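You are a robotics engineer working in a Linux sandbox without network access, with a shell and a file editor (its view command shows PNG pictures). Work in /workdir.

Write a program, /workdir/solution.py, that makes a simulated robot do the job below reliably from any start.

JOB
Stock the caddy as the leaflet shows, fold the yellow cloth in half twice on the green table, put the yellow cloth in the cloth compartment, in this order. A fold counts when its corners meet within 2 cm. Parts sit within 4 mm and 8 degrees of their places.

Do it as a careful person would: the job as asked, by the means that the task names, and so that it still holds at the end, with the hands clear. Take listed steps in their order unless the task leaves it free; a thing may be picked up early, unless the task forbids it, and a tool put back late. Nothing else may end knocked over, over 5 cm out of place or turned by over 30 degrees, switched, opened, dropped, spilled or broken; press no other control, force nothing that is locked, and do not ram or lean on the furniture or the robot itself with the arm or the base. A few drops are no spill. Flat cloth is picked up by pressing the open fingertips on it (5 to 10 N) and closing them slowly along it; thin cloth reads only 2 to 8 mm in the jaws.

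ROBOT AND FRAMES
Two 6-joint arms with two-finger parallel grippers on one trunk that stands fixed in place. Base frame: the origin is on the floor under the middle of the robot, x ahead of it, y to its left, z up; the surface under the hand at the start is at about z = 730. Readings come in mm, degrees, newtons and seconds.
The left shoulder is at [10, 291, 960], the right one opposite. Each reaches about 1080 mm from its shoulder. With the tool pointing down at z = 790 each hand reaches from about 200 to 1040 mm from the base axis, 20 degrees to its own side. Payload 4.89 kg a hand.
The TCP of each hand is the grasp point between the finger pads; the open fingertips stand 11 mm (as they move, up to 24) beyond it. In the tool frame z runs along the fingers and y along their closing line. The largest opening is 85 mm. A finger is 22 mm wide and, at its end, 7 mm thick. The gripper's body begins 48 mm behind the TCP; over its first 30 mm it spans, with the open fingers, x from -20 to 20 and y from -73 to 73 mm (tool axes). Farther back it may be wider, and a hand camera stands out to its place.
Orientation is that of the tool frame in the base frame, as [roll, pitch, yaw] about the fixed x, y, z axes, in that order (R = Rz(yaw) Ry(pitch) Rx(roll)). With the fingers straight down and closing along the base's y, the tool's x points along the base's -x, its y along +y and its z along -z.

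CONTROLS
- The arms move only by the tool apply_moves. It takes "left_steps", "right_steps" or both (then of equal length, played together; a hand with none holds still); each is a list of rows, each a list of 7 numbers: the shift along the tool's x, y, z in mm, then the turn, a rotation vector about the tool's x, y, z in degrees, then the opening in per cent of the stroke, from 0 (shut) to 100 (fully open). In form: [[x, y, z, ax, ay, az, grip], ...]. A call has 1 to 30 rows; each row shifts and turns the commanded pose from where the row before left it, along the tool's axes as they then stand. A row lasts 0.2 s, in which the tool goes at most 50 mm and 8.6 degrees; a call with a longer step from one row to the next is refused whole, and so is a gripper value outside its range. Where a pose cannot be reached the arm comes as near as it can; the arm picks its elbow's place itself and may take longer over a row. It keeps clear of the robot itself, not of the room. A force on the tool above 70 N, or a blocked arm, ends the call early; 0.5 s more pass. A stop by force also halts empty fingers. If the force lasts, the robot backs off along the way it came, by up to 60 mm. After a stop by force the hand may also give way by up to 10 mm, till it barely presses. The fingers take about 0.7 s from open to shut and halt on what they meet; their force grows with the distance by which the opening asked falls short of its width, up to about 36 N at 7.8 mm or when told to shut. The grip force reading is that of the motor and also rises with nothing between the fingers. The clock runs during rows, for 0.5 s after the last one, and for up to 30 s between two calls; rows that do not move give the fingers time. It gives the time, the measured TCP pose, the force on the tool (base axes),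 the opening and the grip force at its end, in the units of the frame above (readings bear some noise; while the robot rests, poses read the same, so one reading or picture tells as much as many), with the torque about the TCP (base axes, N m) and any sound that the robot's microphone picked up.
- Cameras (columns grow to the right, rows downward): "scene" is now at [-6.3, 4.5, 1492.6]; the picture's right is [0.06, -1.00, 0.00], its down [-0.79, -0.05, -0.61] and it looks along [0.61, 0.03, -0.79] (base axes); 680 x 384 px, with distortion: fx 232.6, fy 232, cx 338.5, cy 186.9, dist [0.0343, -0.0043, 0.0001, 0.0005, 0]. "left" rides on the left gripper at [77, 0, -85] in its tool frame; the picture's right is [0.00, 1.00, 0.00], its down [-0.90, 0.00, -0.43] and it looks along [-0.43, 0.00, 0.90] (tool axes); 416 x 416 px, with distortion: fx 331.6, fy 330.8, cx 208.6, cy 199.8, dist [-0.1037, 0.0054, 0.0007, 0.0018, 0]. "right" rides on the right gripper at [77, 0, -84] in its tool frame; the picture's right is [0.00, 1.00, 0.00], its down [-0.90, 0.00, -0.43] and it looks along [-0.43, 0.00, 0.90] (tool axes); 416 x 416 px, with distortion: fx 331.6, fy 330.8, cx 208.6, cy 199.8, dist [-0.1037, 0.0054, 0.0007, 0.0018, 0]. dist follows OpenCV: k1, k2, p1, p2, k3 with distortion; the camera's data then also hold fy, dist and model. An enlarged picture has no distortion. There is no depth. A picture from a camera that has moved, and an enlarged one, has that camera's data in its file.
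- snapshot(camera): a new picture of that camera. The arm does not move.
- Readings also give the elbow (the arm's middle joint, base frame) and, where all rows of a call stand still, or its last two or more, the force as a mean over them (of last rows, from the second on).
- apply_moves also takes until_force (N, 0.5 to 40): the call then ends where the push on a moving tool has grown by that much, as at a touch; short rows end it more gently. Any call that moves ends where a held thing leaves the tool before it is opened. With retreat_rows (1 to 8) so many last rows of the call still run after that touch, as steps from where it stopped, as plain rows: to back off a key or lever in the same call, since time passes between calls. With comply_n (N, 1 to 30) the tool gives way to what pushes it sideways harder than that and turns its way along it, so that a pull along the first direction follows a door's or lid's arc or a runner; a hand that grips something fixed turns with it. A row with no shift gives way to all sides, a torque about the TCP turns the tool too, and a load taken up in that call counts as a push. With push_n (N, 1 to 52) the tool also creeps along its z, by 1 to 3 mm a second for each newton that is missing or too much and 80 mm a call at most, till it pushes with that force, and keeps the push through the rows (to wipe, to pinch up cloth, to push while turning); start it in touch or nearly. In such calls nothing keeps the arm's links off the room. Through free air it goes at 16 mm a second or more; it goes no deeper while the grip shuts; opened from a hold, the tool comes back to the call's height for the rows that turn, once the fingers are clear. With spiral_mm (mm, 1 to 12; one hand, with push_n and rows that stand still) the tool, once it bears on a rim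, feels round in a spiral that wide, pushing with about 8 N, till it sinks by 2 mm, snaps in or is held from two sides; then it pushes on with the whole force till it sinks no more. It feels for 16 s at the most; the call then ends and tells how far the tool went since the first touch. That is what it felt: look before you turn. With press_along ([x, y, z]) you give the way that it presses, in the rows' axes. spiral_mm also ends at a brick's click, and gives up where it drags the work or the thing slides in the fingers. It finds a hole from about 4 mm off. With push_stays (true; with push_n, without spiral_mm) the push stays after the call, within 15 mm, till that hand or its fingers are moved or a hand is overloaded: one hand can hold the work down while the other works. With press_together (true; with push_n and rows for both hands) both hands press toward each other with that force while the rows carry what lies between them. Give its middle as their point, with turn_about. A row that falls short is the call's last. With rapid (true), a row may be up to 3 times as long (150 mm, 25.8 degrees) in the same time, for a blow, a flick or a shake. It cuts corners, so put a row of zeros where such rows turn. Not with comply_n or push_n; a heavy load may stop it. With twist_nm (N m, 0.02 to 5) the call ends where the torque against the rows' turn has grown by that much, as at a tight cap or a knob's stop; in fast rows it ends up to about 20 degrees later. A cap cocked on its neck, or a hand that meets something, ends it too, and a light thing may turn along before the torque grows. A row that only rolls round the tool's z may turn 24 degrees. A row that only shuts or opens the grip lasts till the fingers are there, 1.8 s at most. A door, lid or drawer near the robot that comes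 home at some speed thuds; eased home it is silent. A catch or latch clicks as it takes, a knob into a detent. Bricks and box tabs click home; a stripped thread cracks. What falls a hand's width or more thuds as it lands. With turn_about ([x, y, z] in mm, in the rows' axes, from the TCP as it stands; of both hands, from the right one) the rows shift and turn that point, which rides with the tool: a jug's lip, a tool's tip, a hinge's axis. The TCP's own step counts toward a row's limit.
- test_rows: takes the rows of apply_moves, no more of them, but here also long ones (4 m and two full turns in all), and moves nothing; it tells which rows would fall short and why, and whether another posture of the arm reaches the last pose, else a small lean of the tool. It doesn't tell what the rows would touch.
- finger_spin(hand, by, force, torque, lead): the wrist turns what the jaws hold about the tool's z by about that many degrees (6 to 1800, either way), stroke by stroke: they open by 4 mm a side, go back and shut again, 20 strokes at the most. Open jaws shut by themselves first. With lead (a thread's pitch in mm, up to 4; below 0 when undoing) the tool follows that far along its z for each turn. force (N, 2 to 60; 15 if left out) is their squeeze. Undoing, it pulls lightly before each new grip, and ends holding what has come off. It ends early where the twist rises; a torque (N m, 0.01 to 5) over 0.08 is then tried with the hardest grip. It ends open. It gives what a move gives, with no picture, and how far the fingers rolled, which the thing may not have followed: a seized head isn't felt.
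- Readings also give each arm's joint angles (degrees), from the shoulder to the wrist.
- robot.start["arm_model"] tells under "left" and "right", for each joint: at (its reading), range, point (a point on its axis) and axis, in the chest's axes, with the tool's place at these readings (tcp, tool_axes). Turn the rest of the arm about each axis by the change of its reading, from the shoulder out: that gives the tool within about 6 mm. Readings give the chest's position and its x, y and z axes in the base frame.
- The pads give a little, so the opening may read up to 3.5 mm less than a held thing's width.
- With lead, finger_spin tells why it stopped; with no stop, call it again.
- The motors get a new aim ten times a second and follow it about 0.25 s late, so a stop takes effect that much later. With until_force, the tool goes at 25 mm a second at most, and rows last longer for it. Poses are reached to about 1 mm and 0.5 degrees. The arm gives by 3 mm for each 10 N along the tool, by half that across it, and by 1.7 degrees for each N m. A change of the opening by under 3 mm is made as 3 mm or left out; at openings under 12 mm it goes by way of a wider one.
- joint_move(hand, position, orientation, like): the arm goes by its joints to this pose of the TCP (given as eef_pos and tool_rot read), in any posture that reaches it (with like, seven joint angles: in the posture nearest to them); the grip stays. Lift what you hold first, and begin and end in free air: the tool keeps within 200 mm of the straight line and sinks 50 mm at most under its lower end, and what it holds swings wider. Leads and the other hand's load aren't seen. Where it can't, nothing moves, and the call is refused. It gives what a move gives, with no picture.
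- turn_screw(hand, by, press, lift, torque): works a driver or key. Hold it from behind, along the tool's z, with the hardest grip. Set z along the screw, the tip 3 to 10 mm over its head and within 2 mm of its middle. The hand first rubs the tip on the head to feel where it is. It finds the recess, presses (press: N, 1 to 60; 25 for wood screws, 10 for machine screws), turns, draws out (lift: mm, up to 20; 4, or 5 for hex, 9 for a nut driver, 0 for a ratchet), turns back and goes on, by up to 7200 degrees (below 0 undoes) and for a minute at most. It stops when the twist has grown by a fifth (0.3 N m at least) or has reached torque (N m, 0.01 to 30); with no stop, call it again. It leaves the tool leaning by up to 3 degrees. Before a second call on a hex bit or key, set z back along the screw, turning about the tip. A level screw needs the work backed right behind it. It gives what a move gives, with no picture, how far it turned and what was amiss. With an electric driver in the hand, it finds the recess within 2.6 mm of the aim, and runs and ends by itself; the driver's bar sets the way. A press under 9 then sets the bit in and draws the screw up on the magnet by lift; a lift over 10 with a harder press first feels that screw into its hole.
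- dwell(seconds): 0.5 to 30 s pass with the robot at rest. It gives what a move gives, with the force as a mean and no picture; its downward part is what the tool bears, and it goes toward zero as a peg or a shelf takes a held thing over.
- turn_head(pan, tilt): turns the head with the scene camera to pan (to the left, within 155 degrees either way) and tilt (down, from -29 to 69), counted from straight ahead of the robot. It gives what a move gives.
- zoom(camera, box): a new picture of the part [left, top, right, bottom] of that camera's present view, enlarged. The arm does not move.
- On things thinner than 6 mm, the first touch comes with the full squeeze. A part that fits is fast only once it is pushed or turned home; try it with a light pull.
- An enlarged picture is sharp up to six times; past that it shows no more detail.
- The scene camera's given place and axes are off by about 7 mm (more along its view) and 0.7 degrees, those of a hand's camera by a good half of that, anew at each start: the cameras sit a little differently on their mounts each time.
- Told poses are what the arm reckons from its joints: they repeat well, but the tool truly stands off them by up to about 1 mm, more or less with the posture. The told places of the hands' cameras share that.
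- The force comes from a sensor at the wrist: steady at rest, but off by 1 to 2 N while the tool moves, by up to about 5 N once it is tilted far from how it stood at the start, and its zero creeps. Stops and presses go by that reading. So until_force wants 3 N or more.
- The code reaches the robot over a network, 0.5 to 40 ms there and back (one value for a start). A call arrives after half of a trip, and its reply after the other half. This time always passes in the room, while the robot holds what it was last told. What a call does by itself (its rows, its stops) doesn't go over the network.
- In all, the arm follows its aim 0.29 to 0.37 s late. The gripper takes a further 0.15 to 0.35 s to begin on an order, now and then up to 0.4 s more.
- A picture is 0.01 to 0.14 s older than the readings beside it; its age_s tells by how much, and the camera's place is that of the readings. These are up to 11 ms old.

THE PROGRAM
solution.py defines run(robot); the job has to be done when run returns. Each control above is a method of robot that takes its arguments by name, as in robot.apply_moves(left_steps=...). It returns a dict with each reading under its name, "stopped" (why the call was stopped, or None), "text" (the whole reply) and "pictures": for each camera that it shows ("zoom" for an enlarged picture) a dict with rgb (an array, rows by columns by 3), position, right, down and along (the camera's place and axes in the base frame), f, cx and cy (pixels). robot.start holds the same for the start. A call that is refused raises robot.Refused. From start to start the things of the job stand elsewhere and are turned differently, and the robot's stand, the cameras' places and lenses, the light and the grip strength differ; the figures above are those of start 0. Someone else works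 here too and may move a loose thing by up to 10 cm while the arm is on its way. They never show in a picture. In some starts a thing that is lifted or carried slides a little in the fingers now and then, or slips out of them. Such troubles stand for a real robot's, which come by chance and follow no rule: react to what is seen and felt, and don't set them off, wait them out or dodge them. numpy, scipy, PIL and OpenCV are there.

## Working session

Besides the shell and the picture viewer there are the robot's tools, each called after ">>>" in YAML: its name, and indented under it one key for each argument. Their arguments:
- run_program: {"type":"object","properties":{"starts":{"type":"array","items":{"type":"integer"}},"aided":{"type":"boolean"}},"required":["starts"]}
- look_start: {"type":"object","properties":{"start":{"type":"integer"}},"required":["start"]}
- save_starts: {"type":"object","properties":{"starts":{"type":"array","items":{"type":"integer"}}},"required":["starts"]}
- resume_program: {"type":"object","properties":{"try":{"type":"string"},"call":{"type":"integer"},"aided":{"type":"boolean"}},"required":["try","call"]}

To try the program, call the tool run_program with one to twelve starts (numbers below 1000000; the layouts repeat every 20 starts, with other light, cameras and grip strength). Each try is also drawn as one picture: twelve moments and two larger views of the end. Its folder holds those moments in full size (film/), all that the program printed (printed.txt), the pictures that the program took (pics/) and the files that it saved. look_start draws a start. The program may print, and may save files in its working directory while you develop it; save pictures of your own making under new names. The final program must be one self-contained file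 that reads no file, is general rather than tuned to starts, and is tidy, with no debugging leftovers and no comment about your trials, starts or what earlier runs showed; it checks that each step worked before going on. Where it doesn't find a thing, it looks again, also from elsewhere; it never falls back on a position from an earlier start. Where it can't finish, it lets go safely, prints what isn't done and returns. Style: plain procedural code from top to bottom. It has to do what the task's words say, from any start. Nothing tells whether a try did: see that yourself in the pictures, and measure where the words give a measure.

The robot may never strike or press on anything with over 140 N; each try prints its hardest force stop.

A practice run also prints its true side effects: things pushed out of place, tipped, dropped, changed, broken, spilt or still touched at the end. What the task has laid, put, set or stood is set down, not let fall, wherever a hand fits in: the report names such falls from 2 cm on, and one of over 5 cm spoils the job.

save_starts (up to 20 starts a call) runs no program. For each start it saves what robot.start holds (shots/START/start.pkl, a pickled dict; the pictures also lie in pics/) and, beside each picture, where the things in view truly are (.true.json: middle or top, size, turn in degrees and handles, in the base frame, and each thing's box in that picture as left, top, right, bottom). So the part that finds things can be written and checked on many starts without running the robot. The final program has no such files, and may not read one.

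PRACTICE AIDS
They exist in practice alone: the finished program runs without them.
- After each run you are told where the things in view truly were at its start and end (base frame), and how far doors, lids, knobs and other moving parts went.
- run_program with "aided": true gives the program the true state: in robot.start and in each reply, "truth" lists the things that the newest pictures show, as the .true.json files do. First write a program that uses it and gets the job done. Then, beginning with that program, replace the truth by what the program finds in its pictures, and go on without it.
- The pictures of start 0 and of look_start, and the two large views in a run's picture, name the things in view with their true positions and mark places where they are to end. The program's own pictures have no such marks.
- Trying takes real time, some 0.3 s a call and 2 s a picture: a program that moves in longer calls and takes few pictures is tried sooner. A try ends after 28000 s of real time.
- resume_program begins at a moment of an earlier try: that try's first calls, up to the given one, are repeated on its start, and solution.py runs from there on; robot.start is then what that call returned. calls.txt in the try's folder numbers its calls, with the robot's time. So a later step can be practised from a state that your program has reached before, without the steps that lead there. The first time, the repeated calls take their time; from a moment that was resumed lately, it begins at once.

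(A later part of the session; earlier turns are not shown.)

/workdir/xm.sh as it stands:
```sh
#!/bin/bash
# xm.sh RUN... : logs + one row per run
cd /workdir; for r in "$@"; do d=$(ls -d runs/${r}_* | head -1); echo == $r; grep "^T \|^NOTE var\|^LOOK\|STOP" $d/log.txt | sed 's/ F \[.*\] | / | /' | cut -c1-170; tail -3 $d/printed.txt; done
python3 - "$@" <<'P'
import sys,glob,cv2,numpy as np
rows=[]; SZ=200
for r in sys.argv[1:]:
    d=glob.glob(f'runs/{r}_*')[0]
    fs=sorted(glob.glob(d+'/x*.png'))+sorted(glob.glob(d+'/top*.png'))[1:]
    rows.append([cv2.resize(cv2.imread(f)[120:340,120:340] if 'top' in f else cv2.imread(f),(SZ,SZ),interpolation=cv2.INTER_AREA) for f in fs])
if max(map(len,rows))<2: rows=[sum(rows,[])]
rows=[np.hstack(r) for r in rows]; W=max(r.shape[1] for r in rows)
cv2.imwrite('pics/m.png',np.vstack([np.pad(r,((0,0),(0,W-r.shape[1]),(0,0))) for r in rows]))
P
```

```bash
cd /workdir; cat src/f_cloth.py
```

```text
# ---------------------------------------------------------------- seeing the cloth
# A cloth as seen is its outline and the points within it, both in x and y.

def cloth_in(pic, around, half, step, z):
    """The largest yellow patch over the green table within a square, taken to lie at this height."""
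    near, right, left = S['table']
    points = flat(around, TABLE + z) + grid(half, step).reshape(int(2 * half / step) + 1, -1, 3)
    pixels = project(pic, points)
    tint = sample(pic['rgb'][..., 0].astype(np.float32) - pic['rgb'][..., 2], pixels)
    mask = ((sample(coloured(pic, 'yellow'), pixels) > 0.5) & (tint > 0.45 * cv2.dilate(tint, np.ones((7, 7)))) &
            (points[..., 0] > near - 60) & (points[..., 1] > right) & (points[..., 1] < left)).astype(np.uint8)
    contour = max(cv2.findContours(mask, cv2.RETR_EXTERNAL, cv2.CHAIN_APPROX_NONE)[0], key=cv2.contourArea, default=None)
    if contour is None or cv2.contourArea(contour) * step ** 2 < 5000:
        return None
    filled = cv2.fillPoly(np.zeros_like(mask), [contour], 1)
    return points[contour[:, 0, 1], contour[:, 0, 0], :2], points[filled > 0][:, :2]


def cloth_from_head():
    for hand in HANDS:
        park(hand)
    for pan, tilt in ((10, 52), (35, 48), (-20, 48)):
        call('turn_head', pan=pan, tilt=tilt)
        cloth = cloth_in(head_picture(), (S['table'][0] + 300, np.mean(S['table'][1:])), 600, 4, 10)
        if cloth:
            return cloth[1].mean(0)
    raise RuntimeError("the yellow cloth wasn't found")


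def look_down(point, distance):
    """The left hand's picture from above a point, with the right arm out of the way."""
    poses = [view(flat(point, TABLE), down(0, lean), distance) for lean in range(-12, 40, 6)]
    pose = next((pose for pose in poses if reachable('left', *pose)), poses[-1])
    raised = {hand: (lifted(hand, 190), S['aim'][hand][1]) for hand in HANDS}
    goals = {'left': pose, 'right': (np.array([min(point[0], 600), point[1] - 330, TABLE + 260]), down())}
    ways = {hand: route(hand, raised[hand], goals[hand]) for hand in HANDS}
    if not move({hand: [raised[hand], ways[hand][0], (*goals[hand], 85)] for hand in HANDS}, wait=1):
        go('right', *goals['right'])
        go('left', *pose, 85, wait=1)
    return snapshot('left')


def look_at_cloth(around=None, z=2):
    """The whole cloth as seen from above."""
    for attempt in range(6):
        around = cloth_from_head() if around is None else around
        pic = look_down(around, 490 + 30 * attempt)
        cloth = cloth_in(pic, around, 330, 1, z)
        if cloth:
            u, v = project(pic, np.insert(cloth[0], 2, TABLE + z, axis=1)).T
            clear_of_fingers = (v < 252) | (abs(u - pic['cx']) < 108)
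            if clear_of_fingers.all() and min(u.min(), v.min()) > 5 and max(u.max(), v.max()) < 410:
                return cloth
        around = cloth and (cloth[0].min(0) + cloth[0].max(0)) / 2
    raise RuntimeError("the yellow cloth wasn't seen whole")


def openness(cloth):
    return len(cloth[1]) / CLOTH ** 2


def wedge(cloth, point, reach):
    """The direction in which the cloth lies from a point of its outline, and the angle that it fills there."""
    offsets = cloth[1][abs(cloth[1][:, 0] - point[0]) < reach] - point
    offsets = offsets[np.hypot(*offsets.T) < reach]
    return unit(offsets.mean(0)), 360 * len(offsets) / (np.pi * reach ** 2)


def bluntness(cloth, point):
    """How much blunter than a cloth's corner the outline is at a point."""
    return (max(0, wedge(cloth, point, 16)[1] - 106) + max(0, wedge(cloth, point, 40)[1] - 100)) / 20


def square_corner(cloth, tip, along):
    """Whether a tip is a flat corner with one of its edges in this direction."""
    inward, angle = wedge(cloth, tip, 45)
    return 78 < angle < 108 and 0.55 < inward @ along < 0.83


def tips(cloth):
    """The points where the outline juts out."""
    outline, found = cloth[0], []
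    bends = cv2.approxPolyDP(outline.astype(np.float32)[:, None], 4, True)[:, 0].astype(float)
    for point in sorted(bends, key=lambda point: wedge(cloth, point, 40)[1]):
        inward, angle = wedge(cloth, point, 40)
        if angle < 155 and all(norm(point - other) > 22 for other in found):
            close = outline[np.hypot(*(outline - point).T) < 14]
            found.append(close[np.argmin(close @ inward)])
    return found


def corners_of(cloth, turned=0):
    """Where the sides of a four-sided cloth meet that lies turned by about this much: near right, far right,
    far left and near left."""
    angle = turned + wrap(cv2.minAreaRect(cloth[0].astype(np.float32))[2] - turned, 90)
    ends, lines = [cloth[0][np.argmax(cloth[0] @ way(angle + a))] for a in (-135, -45, 45, 135)], []
    for a, b in zip(ends, ends[1:] + ends[:1]):
        length = max(norm(b - a), 1)
        share, off = ((cloth[0] - a) @ way(heading(b - a) + square) / length for square in (0, 90))
        side = (abs(share - 0.5) < 0.4) & (abs(off) < 0.2)
        slope, start = np.polyfit(share[side], off[side], 1) if side.sum() > 20 else (0, 0)
        normal = way(heading(b - a) + 90 + np.degrees(slope))
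        lines.append([*normal, normal @ (a + start * length * normal)])
    return np.array([np.linalg.lstsq(pair[:, :2], pair[:, 2], rcond=None)[0] for pair in np.stack([np.roll(lines, 1, 0), lines], 1)])


def sides_of(corners):
    """The lengths of the right, the far, the left and the near side."""
    return np.hypot(*(corners - np.roll(corners, -1, 0)).T)


def missing(cloth, corners):
    """By how much the outline falls short of each corner."""
    return np.array([((corner - cloth[0]) @ unit(corner - corners.mean(0))).min() for corner in corners])


def four_sided(cloth):
    corners = corners_of(cloth)
    return openness(cloth) > 0.68 and 185 < sides_of(corners).min() and sides_of(corners).max() < 300


# ---------------------------------------------------------------- handling the cloth

def work_area():
    """The middle of the free place beside the caddy."""
    wall = in_caddy(grid(1, 2) * [*CADDY_HALF, 0])[:, 1].max()
    return np.array([S['table'][0] + 170, wall + 200])


def fingertips_at(spot, z, R, opening=0):
    """The hand's pose that brings the lowest edge of the fingertips to a height over a spot of the table."""
    edge = -11 * np.sign(R[2, 0]) * min(1, abs(R[2, 0]) / 0.1)
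    return flat(spot, TABLE + z) - R @ [edge, 0, finger_length(opening)], R


def stretched_to(hand, spot, z, R):
    """The same for shut fingers, which lean away from the shoulder as far as the arm's reach needs."""
    for angle in range(0, 46, 3):
        A = tipped(spot - shoulder(hand)[:2], angle) @ R
        p = flat(spot, TABLE + z) - A[:, 2] * finger_length(0)
        if stretch_and_roll(hand, p, A)[0] < 798:
            break
    return p, A


def fingertips(hand):
    p, R = S['aim'][hand]
    return p + R[:, 2] * finger_length(0)


def leans_for(hand, spot, yaw, opening):
    """The leans with which a hand can press both fingertips on a spot, the least first."""
    points, leans = hand_points(opening), []
    for lean in (0, 12, -12, 22, -22, 32, -32):
        poses = [fingertips_at(spot, z, down(yaw, lean), opening) for z in (0, 60)]
        if all(reachable(hand, *pose) for pose in poses) and clearance(poses[0][0] + points @ poses[0][1].T) > 10:
            leans.append(lean)
    return leans


def press(spots, newtons, floor=0):
    """Set each hand's fingertips on its spot, on a floor of this height, with about this force."""
    free = {hand: force(hand)[2] for hand in spots}
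    depths = {hand: newtons / 3.3 - 1.3 - floor for hand in spots}
    for hand in spots:
        S['aim'][hand] = (measured(hand)[0], S['aim'][hand][1])
    for attempt in range(5):
        move({hand: [fingertips_at(spot, -depths[hand], S['aim'][hand][1], width(hand))] for hand, spot in spots.items()},
             step=10, wait=1)
        lack = {hand: newtons - force(hand)[2] + free[hand] for hand in spots}
        if max(map(abs, lack.values())) < 2:
            break
        depths = {hand: depths[hand] + lack[hand] / 3.3 for hand in spots}


def slide_fingers(shifts, first, last, rise, pace=6):
    """Open or shut the fingers along the table while each hand moves by its shift, then raise the hands.
    They ease off where they are nearly shut."""
    openings = [*np.linspace(first, max(last, 12), int(abs(last - first) / pace) + 1)[1:], last, last, last]
    ways = {}
    for hand, shift in shifts.items():
        p, R = S['aim'][hand]
        ways[hand] = [(p + flat(shift) * (opening - first) / (last - first) + UP * np.interp(opening, (12, 24), (2, 0)) -
                       0.85 * (finger_length(opening) - finger_length(first)) * R[:, 2], R, opening) for opening in openings]
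        ways[hand].append((ways[hand][-1][0] + UP * rise,))
    move(ways)


def approach(hand, spot, R, opening):
    """The stations that bring the fingertips just over a spot."""
    above = stretched_to(hand, spot, 140, R)
    return [route(hand, S['aim'][hand], above)[0], (*above, opening)] + [fingertips_at(spot, z, R, opening) for z in (60, 20)]


def pinch(grips, opening, newtons=6, pace=6, floor=0):
    """Pinch up the cloth, shifting the hands while the fingers shut. Tells whether every hand holds cloth."""
    if not move({hand: approach(hand, *grip[:2], opening) for hand, grip in grips.items()}, wait=1):
        return False
    press({hand: grip[0] for hand, grip in grips.items()}, newtons, floor)
    slide_fingers({hand: grip[2] for hand, grip in grips.items()}, opening, 0, 8, pace)
    return all(width(hand) > 0.9 for hand in grips)


def let_go(hands):
    """Open the hands and raise them. If they are in the air, they first lower the cloth onto the free table."""
    held = np.mean([fingertips(hand) for hand in hands], 0)
    if held[2] > TABLE + 40:
        shift = flat(work_area()) - flat(held)
        move({hand: [(lifted(hand, 190),), (lifted(hand, 190) + shift,),
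                     (shifted(hand, shift + UP * (TABLE + 25 - fingertips(hand)[2])),)] for hand in hands})
    move({hand: [(None, None, 42), (None,), (None,), (None,), (lifted(hand, 90),)] for hand in hands})


def line_held():
    """The line between both hands' fingertips: each hand's rotation against it, its span, middle and heading."""
    left, right = (fingertips(hand)[:2] for hand in HANDS)
    angle = 90 + wrap(heading(left - right) - 90)
    return {hand: spin(-angle) @ S['aim'][hand][1] for hand in HANDS}, norm(left - right), (left + right) / 2, angle


def holding_at(holds, span, centre, z, angle=90, tilt=np.eye(3)):
    """The poses of both hands that bring the held line's middle to a place and height, at this heading."""
    return {hand: stretched_to(hand, centre + SIDE[hand] * span / 2 * way(angle), z, tilt @ spin(angle) @ R)
            for hand, R in holds.items()}


def carry_cloth(stations, **options):
    """Take the hands through the stations. Tells whether they got there and still hold the cloth."""
    done = move({hand: [station[hand] for station in stations] for hand in stations[0]}, **options)
    return done and all(width(hand) > 0.9 for hand in stations[0])


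def unpinch(spots, ahead):
    """Let two ridges go and draw them flat: the fingers press on both sides of each and slide ahead as they open."""
    move({hand: [(shifted(hand, UP * 3), None, S['wipe']), (None,), (None,)] for hand in spots})
    press(spots, 6)
    slide_fingers({hand: 38 * ahead for hand in spots}, S['wipe'], S['wipe'] + 40, 90, 8)


# ---------------------------------------------------------------- spreading the cloth

def drag_out(cloth, used):
    """Hang the cloth from a tip and lay it down along the table, which brings out its corners.
    Gives the place where that tip comes to lie."""
    centre, start, end = cloth[1].mean(0), work_area() + [30, 380], work_area() + [30, -100]

    def merit(tip):
        return norm(tip - centre) / 40 - bluntness(cloth, tip) - 3 * any(norm(tip - spot) < 60 for spot in used)

    choices = [(tip, wedge(cloth, tip, 30)[0]) for tip in sorted(tips(cloth), key=merit, reverse=True)]
    for tip, inward in choices + [(centre, way(0)), (centre, way(90))]:
        spot = tip + 22 * inward
        for twist in (0, 45):
            flips = sorted((0, -180), key=lambda flip: abs(wrap(heading(inward) + twist + flip) - 90 - twist - flip))
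            options = [(flip, lean) for flip in flips for lean in leans_for('left', spot, heading(inward) + twist + flip, 38)]
            if not options:
                continue
            flip, lean = options[0]
            yaw, R = heading(inward) + twist + flip, down(90 + twist + flip)
            if pinch({'left': (spot, down(yaw, lean), (0, 0))}, 38, pace=40):
                raised = stretched_to('left', spot, 200, down(yaw))
                drag = ((start - [0, 100], 345), (end + [0, 55], 30), (end, 10))
                if move({'left': [raised] + route('left', raised, stretched_to('left', start, 390, R))}, wait=1):
                    move({'left': [stretched_to('left', place, z, R) for place, z in drag]}, step=35)
                let_go(['left'])
                return [end - [0, 20]]
            let_go(['left'])
    raise RuntimeError("the yellow cloth couldn't be picked up")


def lay_ends(direction):
    """Where the held edge begins and ends its way, toward the far side (1) or toward the robot (-1)."""
    near, y = S['table'][0], work_area()[1] + 10
    far = min(near + 370, shoulder('right')[0] + np.sqrt(1040 ** 2 - (y - 120 - shoulder('right')[1]) ** 2))
    return [np.array([x, y]) for x in ((near - 30, min(near + 295, far - 70)) if direction > 0 else (far, near + 70))]


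def tip_grips(hand, spot, yaws, angle, direction):
    """The ways in which a hand can pinch a spot at about these yaws and follow the held line from its heading
    to the end of its way: the effort, the rotation and the arm's line, the easiest first."""
    goal, grips = lay_ends(direction)[1] + [0, SIDE[hand] * 125], []
    for yaw in (facing + flip for facing in yaws for flip in (0, 180)):
        final = yaw + 90 - angle
        poses = [stretched_to(hand, place, z, down(a)) for place, z, a in ((spot, 100, yaw), (goal, 100, final), (goal, 8, final))]
        rolls = [stretch_and_roll(hand, *pose)[1] for pose in poses]
        if max(map(abs, rolls)) < 150 and np.ptp(rolls) < 150 and clearance(poses[2][0] + hand_points(44) @ poses[2][1].T) > 10:
            for lean in leans_for(hand, spot, yaw, 44):
                effort = abs(lean) / 40 + abs(wrap(yaw - yaws[0], 180)) / 40 + 0.2 * (way(final)[1] > 0)
                grips.append((effort, down(yaw, lean), arm_line(hand, *fingertips_at(spot, 0, down(yaw, lean)))))
    return sorted(grips, key=lambda grip: grip[0])


def upright(holds):
    return {hand: down(heading(R[:, 1]) - 90) for hand, R in holds.items()}


def hanging_up(holds, span, centre, angle, direction):
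    """The stations that lift the held line and bring it square to the start of its way."""
    start = lay_ends(direction)[0]
    return [holding_at(A, span - 3, centre + share * (start - centre), z, angle + share * (90 - angle))
            for share, z, A in ((0, 110, holds), (0.5, 230, holds), (1, 275, upright(holds)))]


def plan_edge(cloth, ends, insets):
    """How both hands can pinch an edge near its ends, the left one first: the effort, the grips and the direction
    of laying. Given an inset, a ridge is drawn up that far from the end; else the tip is squeezed from its sides."""
    along = unit(ends[0] - ends[1])
    angle = 90 + wrap(heading(along) - 90)
    if abs(angle - 90) > 110:
        return None
    direction = -1 if (cloth[1].mean(0) - ends[0]) @ way(angle - 90) > 0 else 1
    spots, shifts, options = [], [], []
    for hand, end, inset in zip(HANDS, ends, insets):
        other = -SIDE[hand] * along
        if inset:
            spot, shift, yaws = end + inset * other + 34 * direction * way(angle + 90), 0 * other, [angle]
        else:
            inward = wedge(cloth, end, 45)[0]
            spot, shift, yaws = end + 26 * inward, 10 * other, heading(inward) + np.array([0, 25, -25])
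        spots.append(spot)
        shifts.append(shift)
        options.append(tip_grips(hand, spot, yaws, angle, direction))
    pairs = [(a, b) for a in options[0] for b in options[1] if lines_apart(a[2], b[2])]
    for pair in sorted(pairs, key=lambda pair: pair[0][0] + pair[1][0])[:12]:
        grips = {hand: (spot, grip[1], shift) for hand, spot, grip, shift in zip(HANDS, spots, pair, shifts)}
        holds = {hand: spin(-angle) @ grip[1] for hand, grip in grips.items()}
        lift = hanging_up(holds, norm(spots[0] - spots[1]) - 20, np.mean(spots, 0), angle, direction)
        if ways_apart({hand: approach(hand, *grips[hand][:2], 42) + [station[hand] for station in lift] for hand in HANDS}):
            return pair[0][0] + pair[1][0] + abs(angle - 90) / 200, grips, direction
    return None


def sides_to_hold(cloth, used):
    """The sides of a nearly open cloth, each with its drawbacks, its ends and how far from these to pinch it."""
    corners = corners_of(cloth)
    cuts = missing(cloth, corners)
    held = np.array([any(norm(corner - spot) < 85 for spot in used) for corner in corners])
    for pair in ([i, (i + step) % 4] for i in range(4) for step in (1, -1)):
        short = max(0, 264 - norm(corners[pair[0]] - corners[pair[1]]))
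        yield short / 15 + np.maximum(0, cuts[pair] - 5).sum() / 20 + 1.2 * held[pair].sum(), corners[pair], np.clip(2 * cuts[pair] + 10, S['inset'], 50)


def tips_to_hold(cloth, used):
    """The same for the pairs of tips that may be neighbouring corners. They are never the two that were held last."""
    points = tips(cloth)
    blunt = [bluntness(cloth, point) for point in points]
    held = [int(np.argmin([norm(point - spot) for point in points])) for spot in used if points]
    for i, j in ((i, j) for i, a in enumerate(points) for j, b in enumerate(points) if 180 < norm(a - b) < 335):
        length, along = norm(points[i] - points[j]), unit(points[j] - points[i])
        across = (cloth[0] - points[i]) @ way(heading(along) + 90)
        overhang = -(across * np.sign(across.mean())).min()
        cost = blunt[i] + blunt[j] + max(0, 266 - length) / 20 + max(0, length - 280) / 25 + max(0, overhang - 10) / 12
        if len(held) != 1:
            cost += (0, 0.6, np.inf)[sum(any(norm(points[k] - spot) < 70 for spot in used) for k in (i, j))]
        elif held[0] in (i, j):
            cost += 2 * (length > max(290, np.hypot(*(cloth[0] - points[held[0]]).T).max() - 10)) - blunt[held[0]]
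        else:
            cost += 3
        yield cost, (points[i], points[j]), [S['inset'] * square_corner(cloth, points[k], toward) for k, toward in ((i, along), (j, -along))]


def best_edge(cloth, used):
    """The grips and the direction with which the cloth is best hung up and laid down anew, or None."""
    best = (8 if len(used) == 1 or openness(cloth) > 0.48 else 3, None)
    edges = sides_to_hold(cloth, used) if four_sided(cloth) else tips_to_hold(cloth, used)
    for cost, ends, insets in sorted(edges, key=lambda edge: edge[0]):
        plan = cost < best[0] and plan_edge(cloth, ends, insets)
        if plan and cost + plan[0] < best[0]:
            best = (cost + plan[0], plan[1:])
    return best[1]


def pinch_tips(grips, direction):
    """Pinch up two tips. A hand that slides off a stiff corner tries again across the edge between them."""
    if not pinch(grips, 42, 7, 8) and max(map(width, HANDS)) > 20:
        return False
    angle = line_held()[3]
    for hand, other in (HANDS, HANDS[::-1]):
        spot, arm = grips[hand][0], arm_line(other, *S['aim'][other])
        options = tip_grips(hand, spot, [angle], angle, direction) if width(hand) <= 0.9 else []
        options = [R for _, R, line in options if lines_apart(line, arm) and R[:, 1] @ grips[hand][1][:, 1] > -0.1]
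        if options:
            go(hand, lifted(hand, 50), opening=44)
            pinch({hand: (spot + 14 * direction * way(angle + 90), options[0], (0, 0))}, 44, 7, 8)
    return all(0.9 < width(hand) < 20 for hand in HANDS)


def setting_down(hand, spot, R):
    """The rotation nearest to this one with which a hand can press both fingertips on a spot."""
    yaw = heading(R[:, 1]) - 90
    leans = leans_for(hand, spot, yaw, 44)
    return down(yaw, leans[0]) if leans else stretched_to(hand, spot, 0, R)[1]


def stretch_edge(grips, direction):
    """Hang the cloth from an edge, draw that taut and lay the cloth down. Gives the places where it was held."""
    start, end = lay_ends(direction)
    ahead, places = np.array([direction, 0.0]), [grips[hand][0] for hand in HANDS]
    if pinch_tips(grips, direction):
        holds, span, centre, angle = line_held()
        if carry_cloth(hanging_up(holds, span, centre, angle, direction), wait=1):
            move({hand: [(shifted(hand, [0, SIDE[hand] * max(8, 155 - span / 2), 0]),)] for hand in HANDS}, step=4, until_force=3)
            holds, span = upright(holds), line_held()[1] - 5
            spots = {hand: end + [0, SIDE[hand] * span / 2] for hand in HANDS}
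            turned = {hand: setting_down(hand, spots[hand], spin(90) @ holds[hand]) for hand in HANDS}
            laying = [holding_at(holds, span, start + x * ahead, z) for x, z in ((20, 242), (100, 208), (175, 150))]
            laying += [{hand: fingertips_at(spots[hand] + x * ahead, z, turned[hand]) for hand in HANDS}
                       for x, z in ((-30, 40), (0, 24), (-15, 4))]
            if carry_cloth(laying, step=30):
                unpinch({hand: spot - 15 * ahead for hand, spot in spots.items()}, ahead)
                return [spot + 30 * ahead for spot in spots.values()]
        places = [fingertips(hand)[:2] for hand in HANDS]
    let_go(HANDS)
    return places


def skew(corners):
    """How far the far edge is shifted to the left of the near one, measured against the right and the left side."""
    return (norm(corners[2] - corners[0]) - norm(corners[3] - corners[1])) / np.sqrt(2)


def square_up(corners):
    """Draw a skewed cloth square: press on the ends of its short diagonal and slide the hands apart."""
    ends = corners[[3, 1] if skew(corners) > 0 else [2, 0]]
    along = unit(ends[0] - ends[1])
    spots = {hand: end - SIDE[hand] * 48 * along for hand, end in zip(HANDS, ends)}
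    turned = {hand: setting_down(hand, spot, down(heading(spot - shoulder(hand)[:2]))) for hand, spot in spots.items()}
    if move({hand: approach(hand, spots[hand], turned[hand], 32) for hand in HANDS}, wait=1):
        press(spots, 5)
        move({hand: [(shifted(hand, SIDE[hand] * flat(along) * (4 + abs(skew(corners)) * 0.6)),)] for hand in HANDS}, step=3)
    move({hand: [(lifted(hand, 90),)] for hand in HANDS})


def lies_flat(cloth, allowance):
    corners = corners_of(cloth)
    return four_sided(cloth) and missing(cloth, corners).max() < 8 and sides_of(corners).min() > 263 - allowance


def spread(cloth):
    """Work the cloth until it lies flat and square, and give its corners."""
    used, best, idle = [], 0, 0
    for attempt in range(30):
        best, idle = max(best, openness(cloth)), 0 if openness(cloth) > best + 0.04 else idle + 1
        plan = idle < 3 + 3 * (best > 0.75) and best_edge(cloth, used)
        if plan:
            used = stretch_edge(*plan)
        else:
            used, best = drag_out(cloth, used), 0
        cloth = look_at_cloth(work_area())
        allowance = 2 * max(0, attempt - 4)
        for _ in range(2):
            if lies_flat(cloth, allowance + 8) and abs(skew(corners_of(cloth))) > 5:
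                square_up(corners_of(cloth))
                cloth = look_at_cloth(work_area())
        if lies_flat(cloth, allowance):
            return corners_of(cloth)
    raise RuntimeError("the yellow cloth didn't come to lie flat")


# ---------------------------------------------------------------- folding the cloth and putting it away

def facing(hand, spots, angle, close):
    """The rotation with which a hand holds a ridge of this heading at its own end of it, at each of these spots.
    Where the hands are close together, the right one leans aside, with its camera outward."""
    aside = close and hand == 'right'
    for lean in range(28 if aside else 0, 41, 6):
        R = down(angle, lean) if aside else down(angle - 180, lean * SIDE[hand])
        if all(reachable(hand, *fingertips_at(spot, 0, R)) for spot in spots):
            break
    return R


def laying_down(length, sweep):
    """The way of a held crease, as distances from its end, heights and leans. It sweeps the hems back along the
    table and then keeps the cloth, which hangs by this length, taut while it comes down."""
    arc = [(length * (1 - np.sin(angle)) + drag, length * np.cos(angle), lean)
           for angle, drag, lean in zip(np.radians([28, 48, 70]), (22, 17, 9), (0, 0, 21))]
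    return [(length + sweep + 12, length + 20, 0), (length + sweep, length - 6, 0), *arc, (0, 12, 35)]


def fold(corners, opening, end, final, sweep):
    """Lift the cloth by its middle line and lay it down doubled, with the crease toward the robot.
    end and final are where the crease is to lie and its heading."""
    line = corners[:2].mean(0), corners[2:].mean(0)
    along, close = unit(line[1] - line[0]), norm(line[1] - line[0]) < 200
    spots = {'left': line[1] - (26 if close else 16) * along, 'right': line[0] + (8 if close else 16) * along}
    if not pinch({hand: (spot, facing(hand, [spot], heading(along), close), (0, 0)) for hand, spot in spots.items()}, opening, 9):
        return let_go(HANDS)
    holds, span, centre, angle = line_held()
    length, ahead = CLOTH / 2 - opening / 2 + 5, way(final + 90)
    for k, path in enumerate(_paths(length, sweep)):
        stations = [holding_at(holds if close else upright(holds), span - 3, end - back * ahead, z, final, tipped(-ahead, lean))
                    for back, z, lean in path]
        first = holding_at(holds, span - 3, centre, 150, angle) if k == 0 else holding_at(holds if close else upright(holds), span - 3, end - 60 * ahead, 110, final)
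        if not (carry_cloth([first, stations[0]], step=30, wait=2) and carry_cloth(stations[1:], step=S['pace'], wait=1)):
            return let_go(HANDS)
    off = flat(ahead) * (opening / 2 + 14)
    move({hand: [(shifted(hand, UP * 4), None, 16), (None,), (None,), (shifted(hand, off + UP * 24),),
                 (shifted(hand, off + UP * 120),)] for hand in HANDS}, step=20)


def shift_folded(quarter, end, final, path):
    """Take the folded cloth by its crease, with one finger of each hand on the table, and lay it down along a path."""
    corners = corners_of(quarter)
    along = unit(corners[3] - corners[0])
    inward, ahead = way(heading(along) - 90), way(final + 90)
    opening = S['plow']
    spots = {'left': corners[3] - 26 * along + (opening / 2 - 6) * inward, 'right': corners[0] + 8 * along + (opening / 2 - 6) * inward}
    ends = {hand: end + SIDE[hand] * 50 * way(final) for hand in HANDS}
    grips = {hand: (spot, facing(hand, [spot, ends[hand]], heading(along), True), opening / 2 * inward) for hand, spot in spots.items()}
    if not pinch(grips, opening, 9, floor=3):
        return let_go(HANDS)
    holds, span, centre, angle = line_held()
    stations = [holding_at(holds, span - 3, end - back * ahead, z, final, tipped(-ahead, lean)) for back, z, lean in path]
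    lift = [holding_at(holds, span - 3, centre + 30 * inward, 70, angle), holding_at(holds, span - 3, centre + 80 * inward, 165, angle),
            holding_at(holds, span - 3, end - path[0][0] * ahead, 165, final)]
    if not (carry_cloth(lift + stations[:1], step=30, wait=2) and carry_cloth(stations[1:], step=S['pace'], wait=1)):
        return let_go(HANDS)
    move({hand: [(shifted(hand, UP * 4), None, 22), (None,), (None,), (lifted(hand, 150),)] for hand in HANDS}, step=20)
```

>>> resume_program:
  try: "031_start17"
  call: 85
  aided: true

```text
start 17: the program ran to its end; ended at 258 s after 31 calls; force stops 0; side effects: none; picture: runs/055_start17/film.png
truly, at the start (base frame, mm): contact spray can middle [803.0, -142.0, 778.0], turned 37.0 degrees; screen cleaner middle [788.0, -304.0, 775.0], turned 10.0 degrees; dusting brush middle [809.0, -204.0, 768.0], turned 106.0 degrees; solder dispenser middle [971.0, -89.0, 761.0], turned -59.0 degrees; heat paste middle [929.0, -225.0, 749.0], turned -16.0 degrees; orange tape roll middle [712.0, -179.0, 739.0], turned -96.0 degrees; fuse pack middle [627.0, -226.0, 745.0], turned 150.0 degrees; yellow cloth middle [784.0, 297.0, 750.0], its own corners [[689.0, 281.0, 739.0], [750.0, 279.0, 731.0], [889.0, 261.0, 731.0], [728.0, 325.0, 731.0]], 21% lying open; green table top [898.0, 177.0, 730.0], turned -90.0 degrees; cloth compartment top [819.0, 10.0, 736.0], turned -90.0 degrees; grey caddy middle [753.0, 10.0, 744.0], turned -90.0 degrees
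truly, at the end (base frame, mm): contact spray can middle [803.0, -142.0, 778.0], turned 37.0 degrees; screen cleaner middle [788.0, -304.0, 775.0], turned 10.0 degrees; dusting brush middle [809.0, -204.0, 768.0], turned 106.0 degrees; solder dispenser middle [971.0, -89.0, 761.0], turned -59.0 degrees; heat paste middle [929.0, -225.0, 749.0], turned -16.0 degrees; orange tape roll middle [712.0, -179.0, 739.0], turned -96.0 degrees; fuse pack middle [627.0, -226.0, 745.0], turned 150.0 degrees; yellow cloth middle [824.0, 25.0, 744.0], its own corners [[785.0, 88.0, 737.0], [770.0, 83.0, 749.0], [755.0, 74.0, 746.0], [772.0, 88.0, 737.0]], 23% lying open; green table top [898.0, 177.0, 730.0], turned -90.0 degrees; cloth compartment top [819.0, 10.0, 736.0], turned -90.0 degrees; grey caddy middle [753.0, 10.0, 744.0], turned -90.0 degrees; folded blue t-shirt middle [788.0, -602.0, 759.0], turned -89.0 degrees; folded blue t-shirt middle [784.0, -612.0, 739.0], turned -91.0 degrees
```

>>> resume_program:
  try: "031_start17"
  call: 85
  aided: true

```text
start 17: the program ran to its end; ended at 259 s after 31 calls; force stops 0; side effects: none; picture: runs/056_start17/film.png
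truly, at the start (base frame, mm): contact spray can middle [803.0, -142.0, 778.0], turned 37.0 degrees; screen cleaner middle [788.0, -304.0, 775.0], turned 10.0 degrees; dusting brush middle [809.0, -204.0, 768.0], turned 106.0 degrees; solder dispenser middle [971.0, -89.0, 761.0], turned -59.0 degrees; heat paste middle [929.0, -225.0, 749.0], turned -16.0 degrees; orange tape roll middle [712.0, -179.0, 739.0], turned -96.0 degrees; fuse pack middle [627.0, -226.0, 745.0], turned 150.0 degrees; yellow cloth middle [784.0, 297.0, 750.0], its own corners [[689.0, 281.0, 739.0], [750.0, 279.0, 731.0], [889.0, 261.0, 731.0], [728.0, 325.0, 731.0]], 21% lying open; green table top [898.0, 177.0, 730.0], turned -90.0 degrees; cloth compartment top [819.0, 10.0, 736.0], turned -90.0 degrees; grey caddy middle [753.0, 10.0, 744.0], turned -90.0 degrees
truly, at the end (base frame, mm): contact spray can middle [803.0, -142.0, 778.0], turned 37.0 degrees; screen cleaner middle [788.0, -304.0, 775.0], turned 10.0 degrees; dusting brush middle [809.0, -204.0, 768.0], turned 106.0 degrees; solder dispenser middle [971.0, -89.0, 761.0], turned -59.0 degrees; heat paste middle [929.0, -225.0, 749.0], turned -16.0 degrees; orange tape roll middle [712.0, -179.0, 739.0], turned -96.0 degrees; fuse pack middle [627.0, -226.0, 745.0], turned 150.0 degrees; yellow cloth middle [827.0, 26.0, 743.0], its own corners [[790.0, 87.0, 737.0], [788.0, 98.0, 749.0], [773.0, 91.0, 747.0], [787.0, 92.0, 738.0]], 20% lying open; green table top [898.0, 177.0, 730.0], turned -90.0 degrees; cloth compartment top [819.0, 10.0, 736.0], turned -90.0 degrees; grey caddy middle [753.0, 10.0, 744.0], turned -90.0 degrees; folded blue t-shirt middle [788.0, -602.0, 759.0], turned -89.0 degrees; folded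 blue t-shirt middle [784.0, -612.0, 739.0], turned -91.0 degrees
```

>>> resume_program:
  try: "031_start17"
  call: 85
  aided: true

```text
start 17: the program ran to its end; ended at 258 s after 31 calls; force stops 0; side effects: none; picture: runs/057_start17/film.png
truly, at the start (base frame, mm): contact spray can middle [803.0, -142.0, 778.0], turned 37.0 degrees; screen cleaner middle [788.0, -304.0, 775.0], turned 10.0 degrees; dusting brush middle [809.0, -204.0, 768.0], turned 106.0 degrees; solder dispenser middle [971.0, -89.0, 761.0], turned -59.0 degrees; heat paste middle [929.0, -225.0, 749.0], turned -16.0 degrees; orange tape roll middle [712.0, -179.0, 739.0], turned -96.0 degrees; fuse pack middle [627.0, -226.0, 745.0], turned 150.0 degrees; yellow cloth middle [784.0, 297.0, 750.0], its own corners [[689.0, 281.0, 739.0], [750.0, 279.0, 731.0], [889.0, 261.0, 731.0], [728.0, 325.0, 731.0]], 21% lying open; green table top [898.0, 177.0, 730.0], turned -90.0 degrees; cloth compartment top [819.0, 10.0, 736.0], turned -90.0 degrees; grey caddy middle [753.0, 10.0, 744.0], turned -90.0 degrees
truly, at the end (base frame, mm): contact spray can middle [803.0, -142.0, 778.0], turned 37.0 degrees; screen cleaner middle [788.0, -304.0, 775.0], turned 10.0 degrees; dusting brush middle [809.0, -204.0, 768.0], turned 106.0 degrees; solder dispenser middle [971.0, -89.0, 761.0], turned -59.0 degrees; heat paste middle [929.0, -225.0, 749.0], turned -16.0 degrees; orange tape roll middle [712.0, -179.0, 739.0], turned -96.0 degrees; fuse pack middle [627.0, -226.0, 745.0], turned 150.0 degrees; yellow cloth middle [810.0, 31.0, 748.0], its own corners [[806.0, 90.0, 737.0], [762.0, 98.0, 753.0], [769.0, 91.0, 737.0], [795.0, 96.0, 737.0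]], 19% lying open; green table top [898.0, 177.0, 730.0], turned -90.0 degrees; cloth compartment top [819.0, 10.0, 736.0], turned -90.0 degrees; grey caddy middle [753.0, 10.0, 744.0], turned -90.0 degrees; folded blue t-shirt middle [788.0, -602.0, 759.0], turned -89.0 degrees; folded blue t-shirt middle [784.0, -612.0, 739.0], turned -91.0 degrees
```

```bash
cd /workdir; ./xm.sh 055 056 057
```

```text
== 055
LOOK 1 _run_co t 195.7 open 0.50 sides [273.1 136.9 276.4 134.5] miss [-2.3 1.09 -2.3 5.3] gaps (275 9 271 12 282 264)
NOTE variant 0
T pressed  t 206.8 tip [801 281 2] w 51.1 | ( 637  486   2) ( 826  286   4) ( 831  282  11) ( 649  483   3) max 282 open 0.51
#8 209.0 appl slide_fingers:1802 (l [795.6 286.9 754.8] F [-0.10 0.10 0.70] w 24.9 gf 1) (r [720.0 218.0 757.7] F [1.8 -0.80 1.30] w 24.9 gf 0) STOP 5 (right hand): the h
T shut     t 211.3 tip [785 299 1] w 6.8 | ( 638  485   3) ( 803  312   3) ( 804  311  12) ( 652  482   3) max 241 open 0.44
T right w 3.2
T laid     t 215.6 tip [651 446 9] w 2.5 | ( 638  486   2) ( 668  461  12) ( 666  463  21) ( 648  485   3) max 41 open 0.26
T free     t 220.3 tip [619 482 100] w 17.7 | ( 638  486   1) ( 652  481  15) ( 644  487  16) ( 648  485   2) max 20 open 0.26
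LOOK 2 module t 225.4 open 0.25 sides [137.0 134.9 134.9 134.7] miss [1.6 1.7 3.3 2.0] gaps (20 10 15 10 16 14)
T pressed  t 235.5 tip [701 380 9] w 50.7 | ( 638  486   1) ( 653  480  15) ( 644  487  16) ( 648  485   2) max 21 open 0.26
T shut     t 238.6 tip [684 398 7] w 7.2 | ( 634  493   1) ( 652  481  15) ( 639  489  16) ( 642  491   2) max 26 open 0.22
T right w 2.9
T hang     t 245.1 tip [775 59 149] w 3.6 | ( 774   89  19) ( 761   88  57) ( 761   80  38) ( 771   96  36) max 40 open 0.07
T centre [775.0 24.0 95.0] [836.9 15.7]
T laid     t 248.5 tip [835 58 17] w 4.0 | ( 785   88   7) ( 764   80  16) ( 754   72  16) ( 773   88   7) max 36 open 0.17
T free     t 252.8 tip [875 56 114] w 18.1 | ( 785   88   7) ( 770   83  19) ( 755   74  16) ( 772   88   7) max 34 open 0.23
LOOK 3 module t 257.5 open 0.21 sides [108.0 136.7 120.0 146.2] miss [6.5 3.6 3.5 11.4] gaps (20 18 24 13 34 13)
T centre [1.5 12.7]
== 056
LOOK 1 _run_co t 195.7 open 0.50 sides [273.1 136.9 276.4 134.5] miss [-2.3 1.09 -2.3 5.3] gaps (275 9 271 12 282 264)
NOTE variant 1
T pressed  t 206.8 tip [801 281 2] w 51.1 | ( 637  486   2) ( 826  286   4) ( 831  282  11) ( 649  483   3) max 282 open 0.51
T shut     t 210.6 tip [784 299 1] w 6.5 | ( 638  485   3) ( 804  310   4) ( 804  311  13) ( 651  482   3) max 241 open 0.44
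T right w 3.2
T laid     t 214.9 tip [650 446 9] w 3.2 | ( 638  486   2) ( 667  461  12) ( 666  463  22) ( 647  485   3) max 41 open 0.26
T free     t 219.7 tip [618 482 101] w 18.1 | ( 638  486   1) ( 652  479  15) ( 642  486  16) ( 647  485   2) max 21 open 0.26
LOOK 2 module t 224.7 open 0.25 sides [136.9 134.3 135.1 135.3] miss [1.7 1.35 3.5 2.1] gaps (21 12 15 9 16 15)
T pressed  t 235.8 tip [697 384 9] w 60.8 | ( 638  486   1) ( 652  479  15) ( 642  486  16) ( 647  485   2) max 21 open 0.26
T shut     t 239.3 tip [677 405 7] w 6.8 | ( 617  499   1) ( 648  486  14) ( 634  495  16) ( 625  499   3) max 36 open 0.21
T right w 4.0
T hang     t 245.8 tip [775 62 150] w 3.6 | ( 778   89  18) ( 763  100  72) ( 765   96  54) ( 777   96  32) max 57 open 0.07
T centre [776.0 28.0 98.0] [826.9 15.7]
T laid     t 249.2 tip [826 61 18] w 4.0 | ( 789   87   7) ( 777   94  23) ( 771   91  11) ( 787   91   8) max 21 open 0.14
T free     t 253.7 tip [864 57 115] w 18.1 | ( 790   87   7) ( 788   98  19) ( 773   91  17) ( 787   92   8) max 20 open 0.20
LOOK 3 module t 258.7 open 0.19 sides [101.0 136.3 109.5 136.4] miss [4.5 3.4 3.5 5.2] gaps (16 17 17 6 20 13)
T centre [5.0 15.9]
== 057
LOOK 1 _run_co t 195.7 open 0.50 sides [273.2 136.8 276.4 134.5] miss [-2.3 1.11 -2.3 5.3] gaps (275 9 271 12 282 264)
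NOTE variant 2
T pressed  t 206.9 tip [800 281 2] w 51.1 | ( 637  486   2) ( 826  286   4) ( 831  282  11) ( 649  483   3) max 282 open 0.51
#8 208.8 appl slide_fingers:1802 (l [794.5 286.9 754.8] F [0.60 0.00 1.30] w 24.9 gf 0) (r [720.3 218.4 757.6] F [1.5 -1.6 1.9] w 26.4 gf 0) STOP 5 (right hand): the held
T shut     t 211.1 tip [786 299 1] w 3.6 | ( 638  485   3) ( 804  312   4) ( 804  313  14) ( 652  482   3) max 240 open 0.44
T right w 5.1
T laid     t 215.4 tip [651 446 9] w 2.9 | ( 638  486   2) ( 668  460  12) ( 667  464  22) ( 648  485   3) max 42 open 0.26
T free     t 220.1 tip [618 482 100] w 18.1 | ( 638  486   1) ( 654  480  14) ( 642  488  15) ( 648  485   1) max 21 open 0.26
LOOK 2 module t 225.2 open 0.25 sides [136.8 134.9 135.1 135.3] miss [1.9 1.8 2.2 1.09] gaps (21 14 16 10 15 15)
T pressed  t 235.5 tip [703 377 9] w 43.1 | ( 638  486   1) ( 654  480  14) ( 642  488  15) ( 648  485   1) max 21 open 0.26
T shut     t 238.4 tip [691 391 8] w 9.7 | ( 626  494   1) ( 650  481  14) ( 629  491  15) ( 636  493   2) max 30 open 0.23
T right w 4.8
T hang     t 244.9 tip [776 65 149] w 3.2 | ( 783   94  12) ( 765  107  57) ( 766   99  30) ( 775  110  32) max 50 open 0.08
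T centre [774.0 37.0 87.0] [844.9 15.7]
T laid     t 249.0 tip [845 63 19] w 3.2 | ( 806   90   7) ( 763   99  28) ( 769   91   7) ( 795   96   7) max 49 open 0.17
T free     t 253.5 tip [883 57 114] w 18.1 | ( 806   90   7) ( 762   98  23) ( 769   91   7) ( 795   96   7) max 47 open 0.19
LOOK 3 module t 258.4 open 0.19 sides [103.2 130.5 101.1 145.3] miss [6.1 1.5 1.23 4.5] gaps (47 19 26 13 37 37)
T centre [-7.6 20.1]
```

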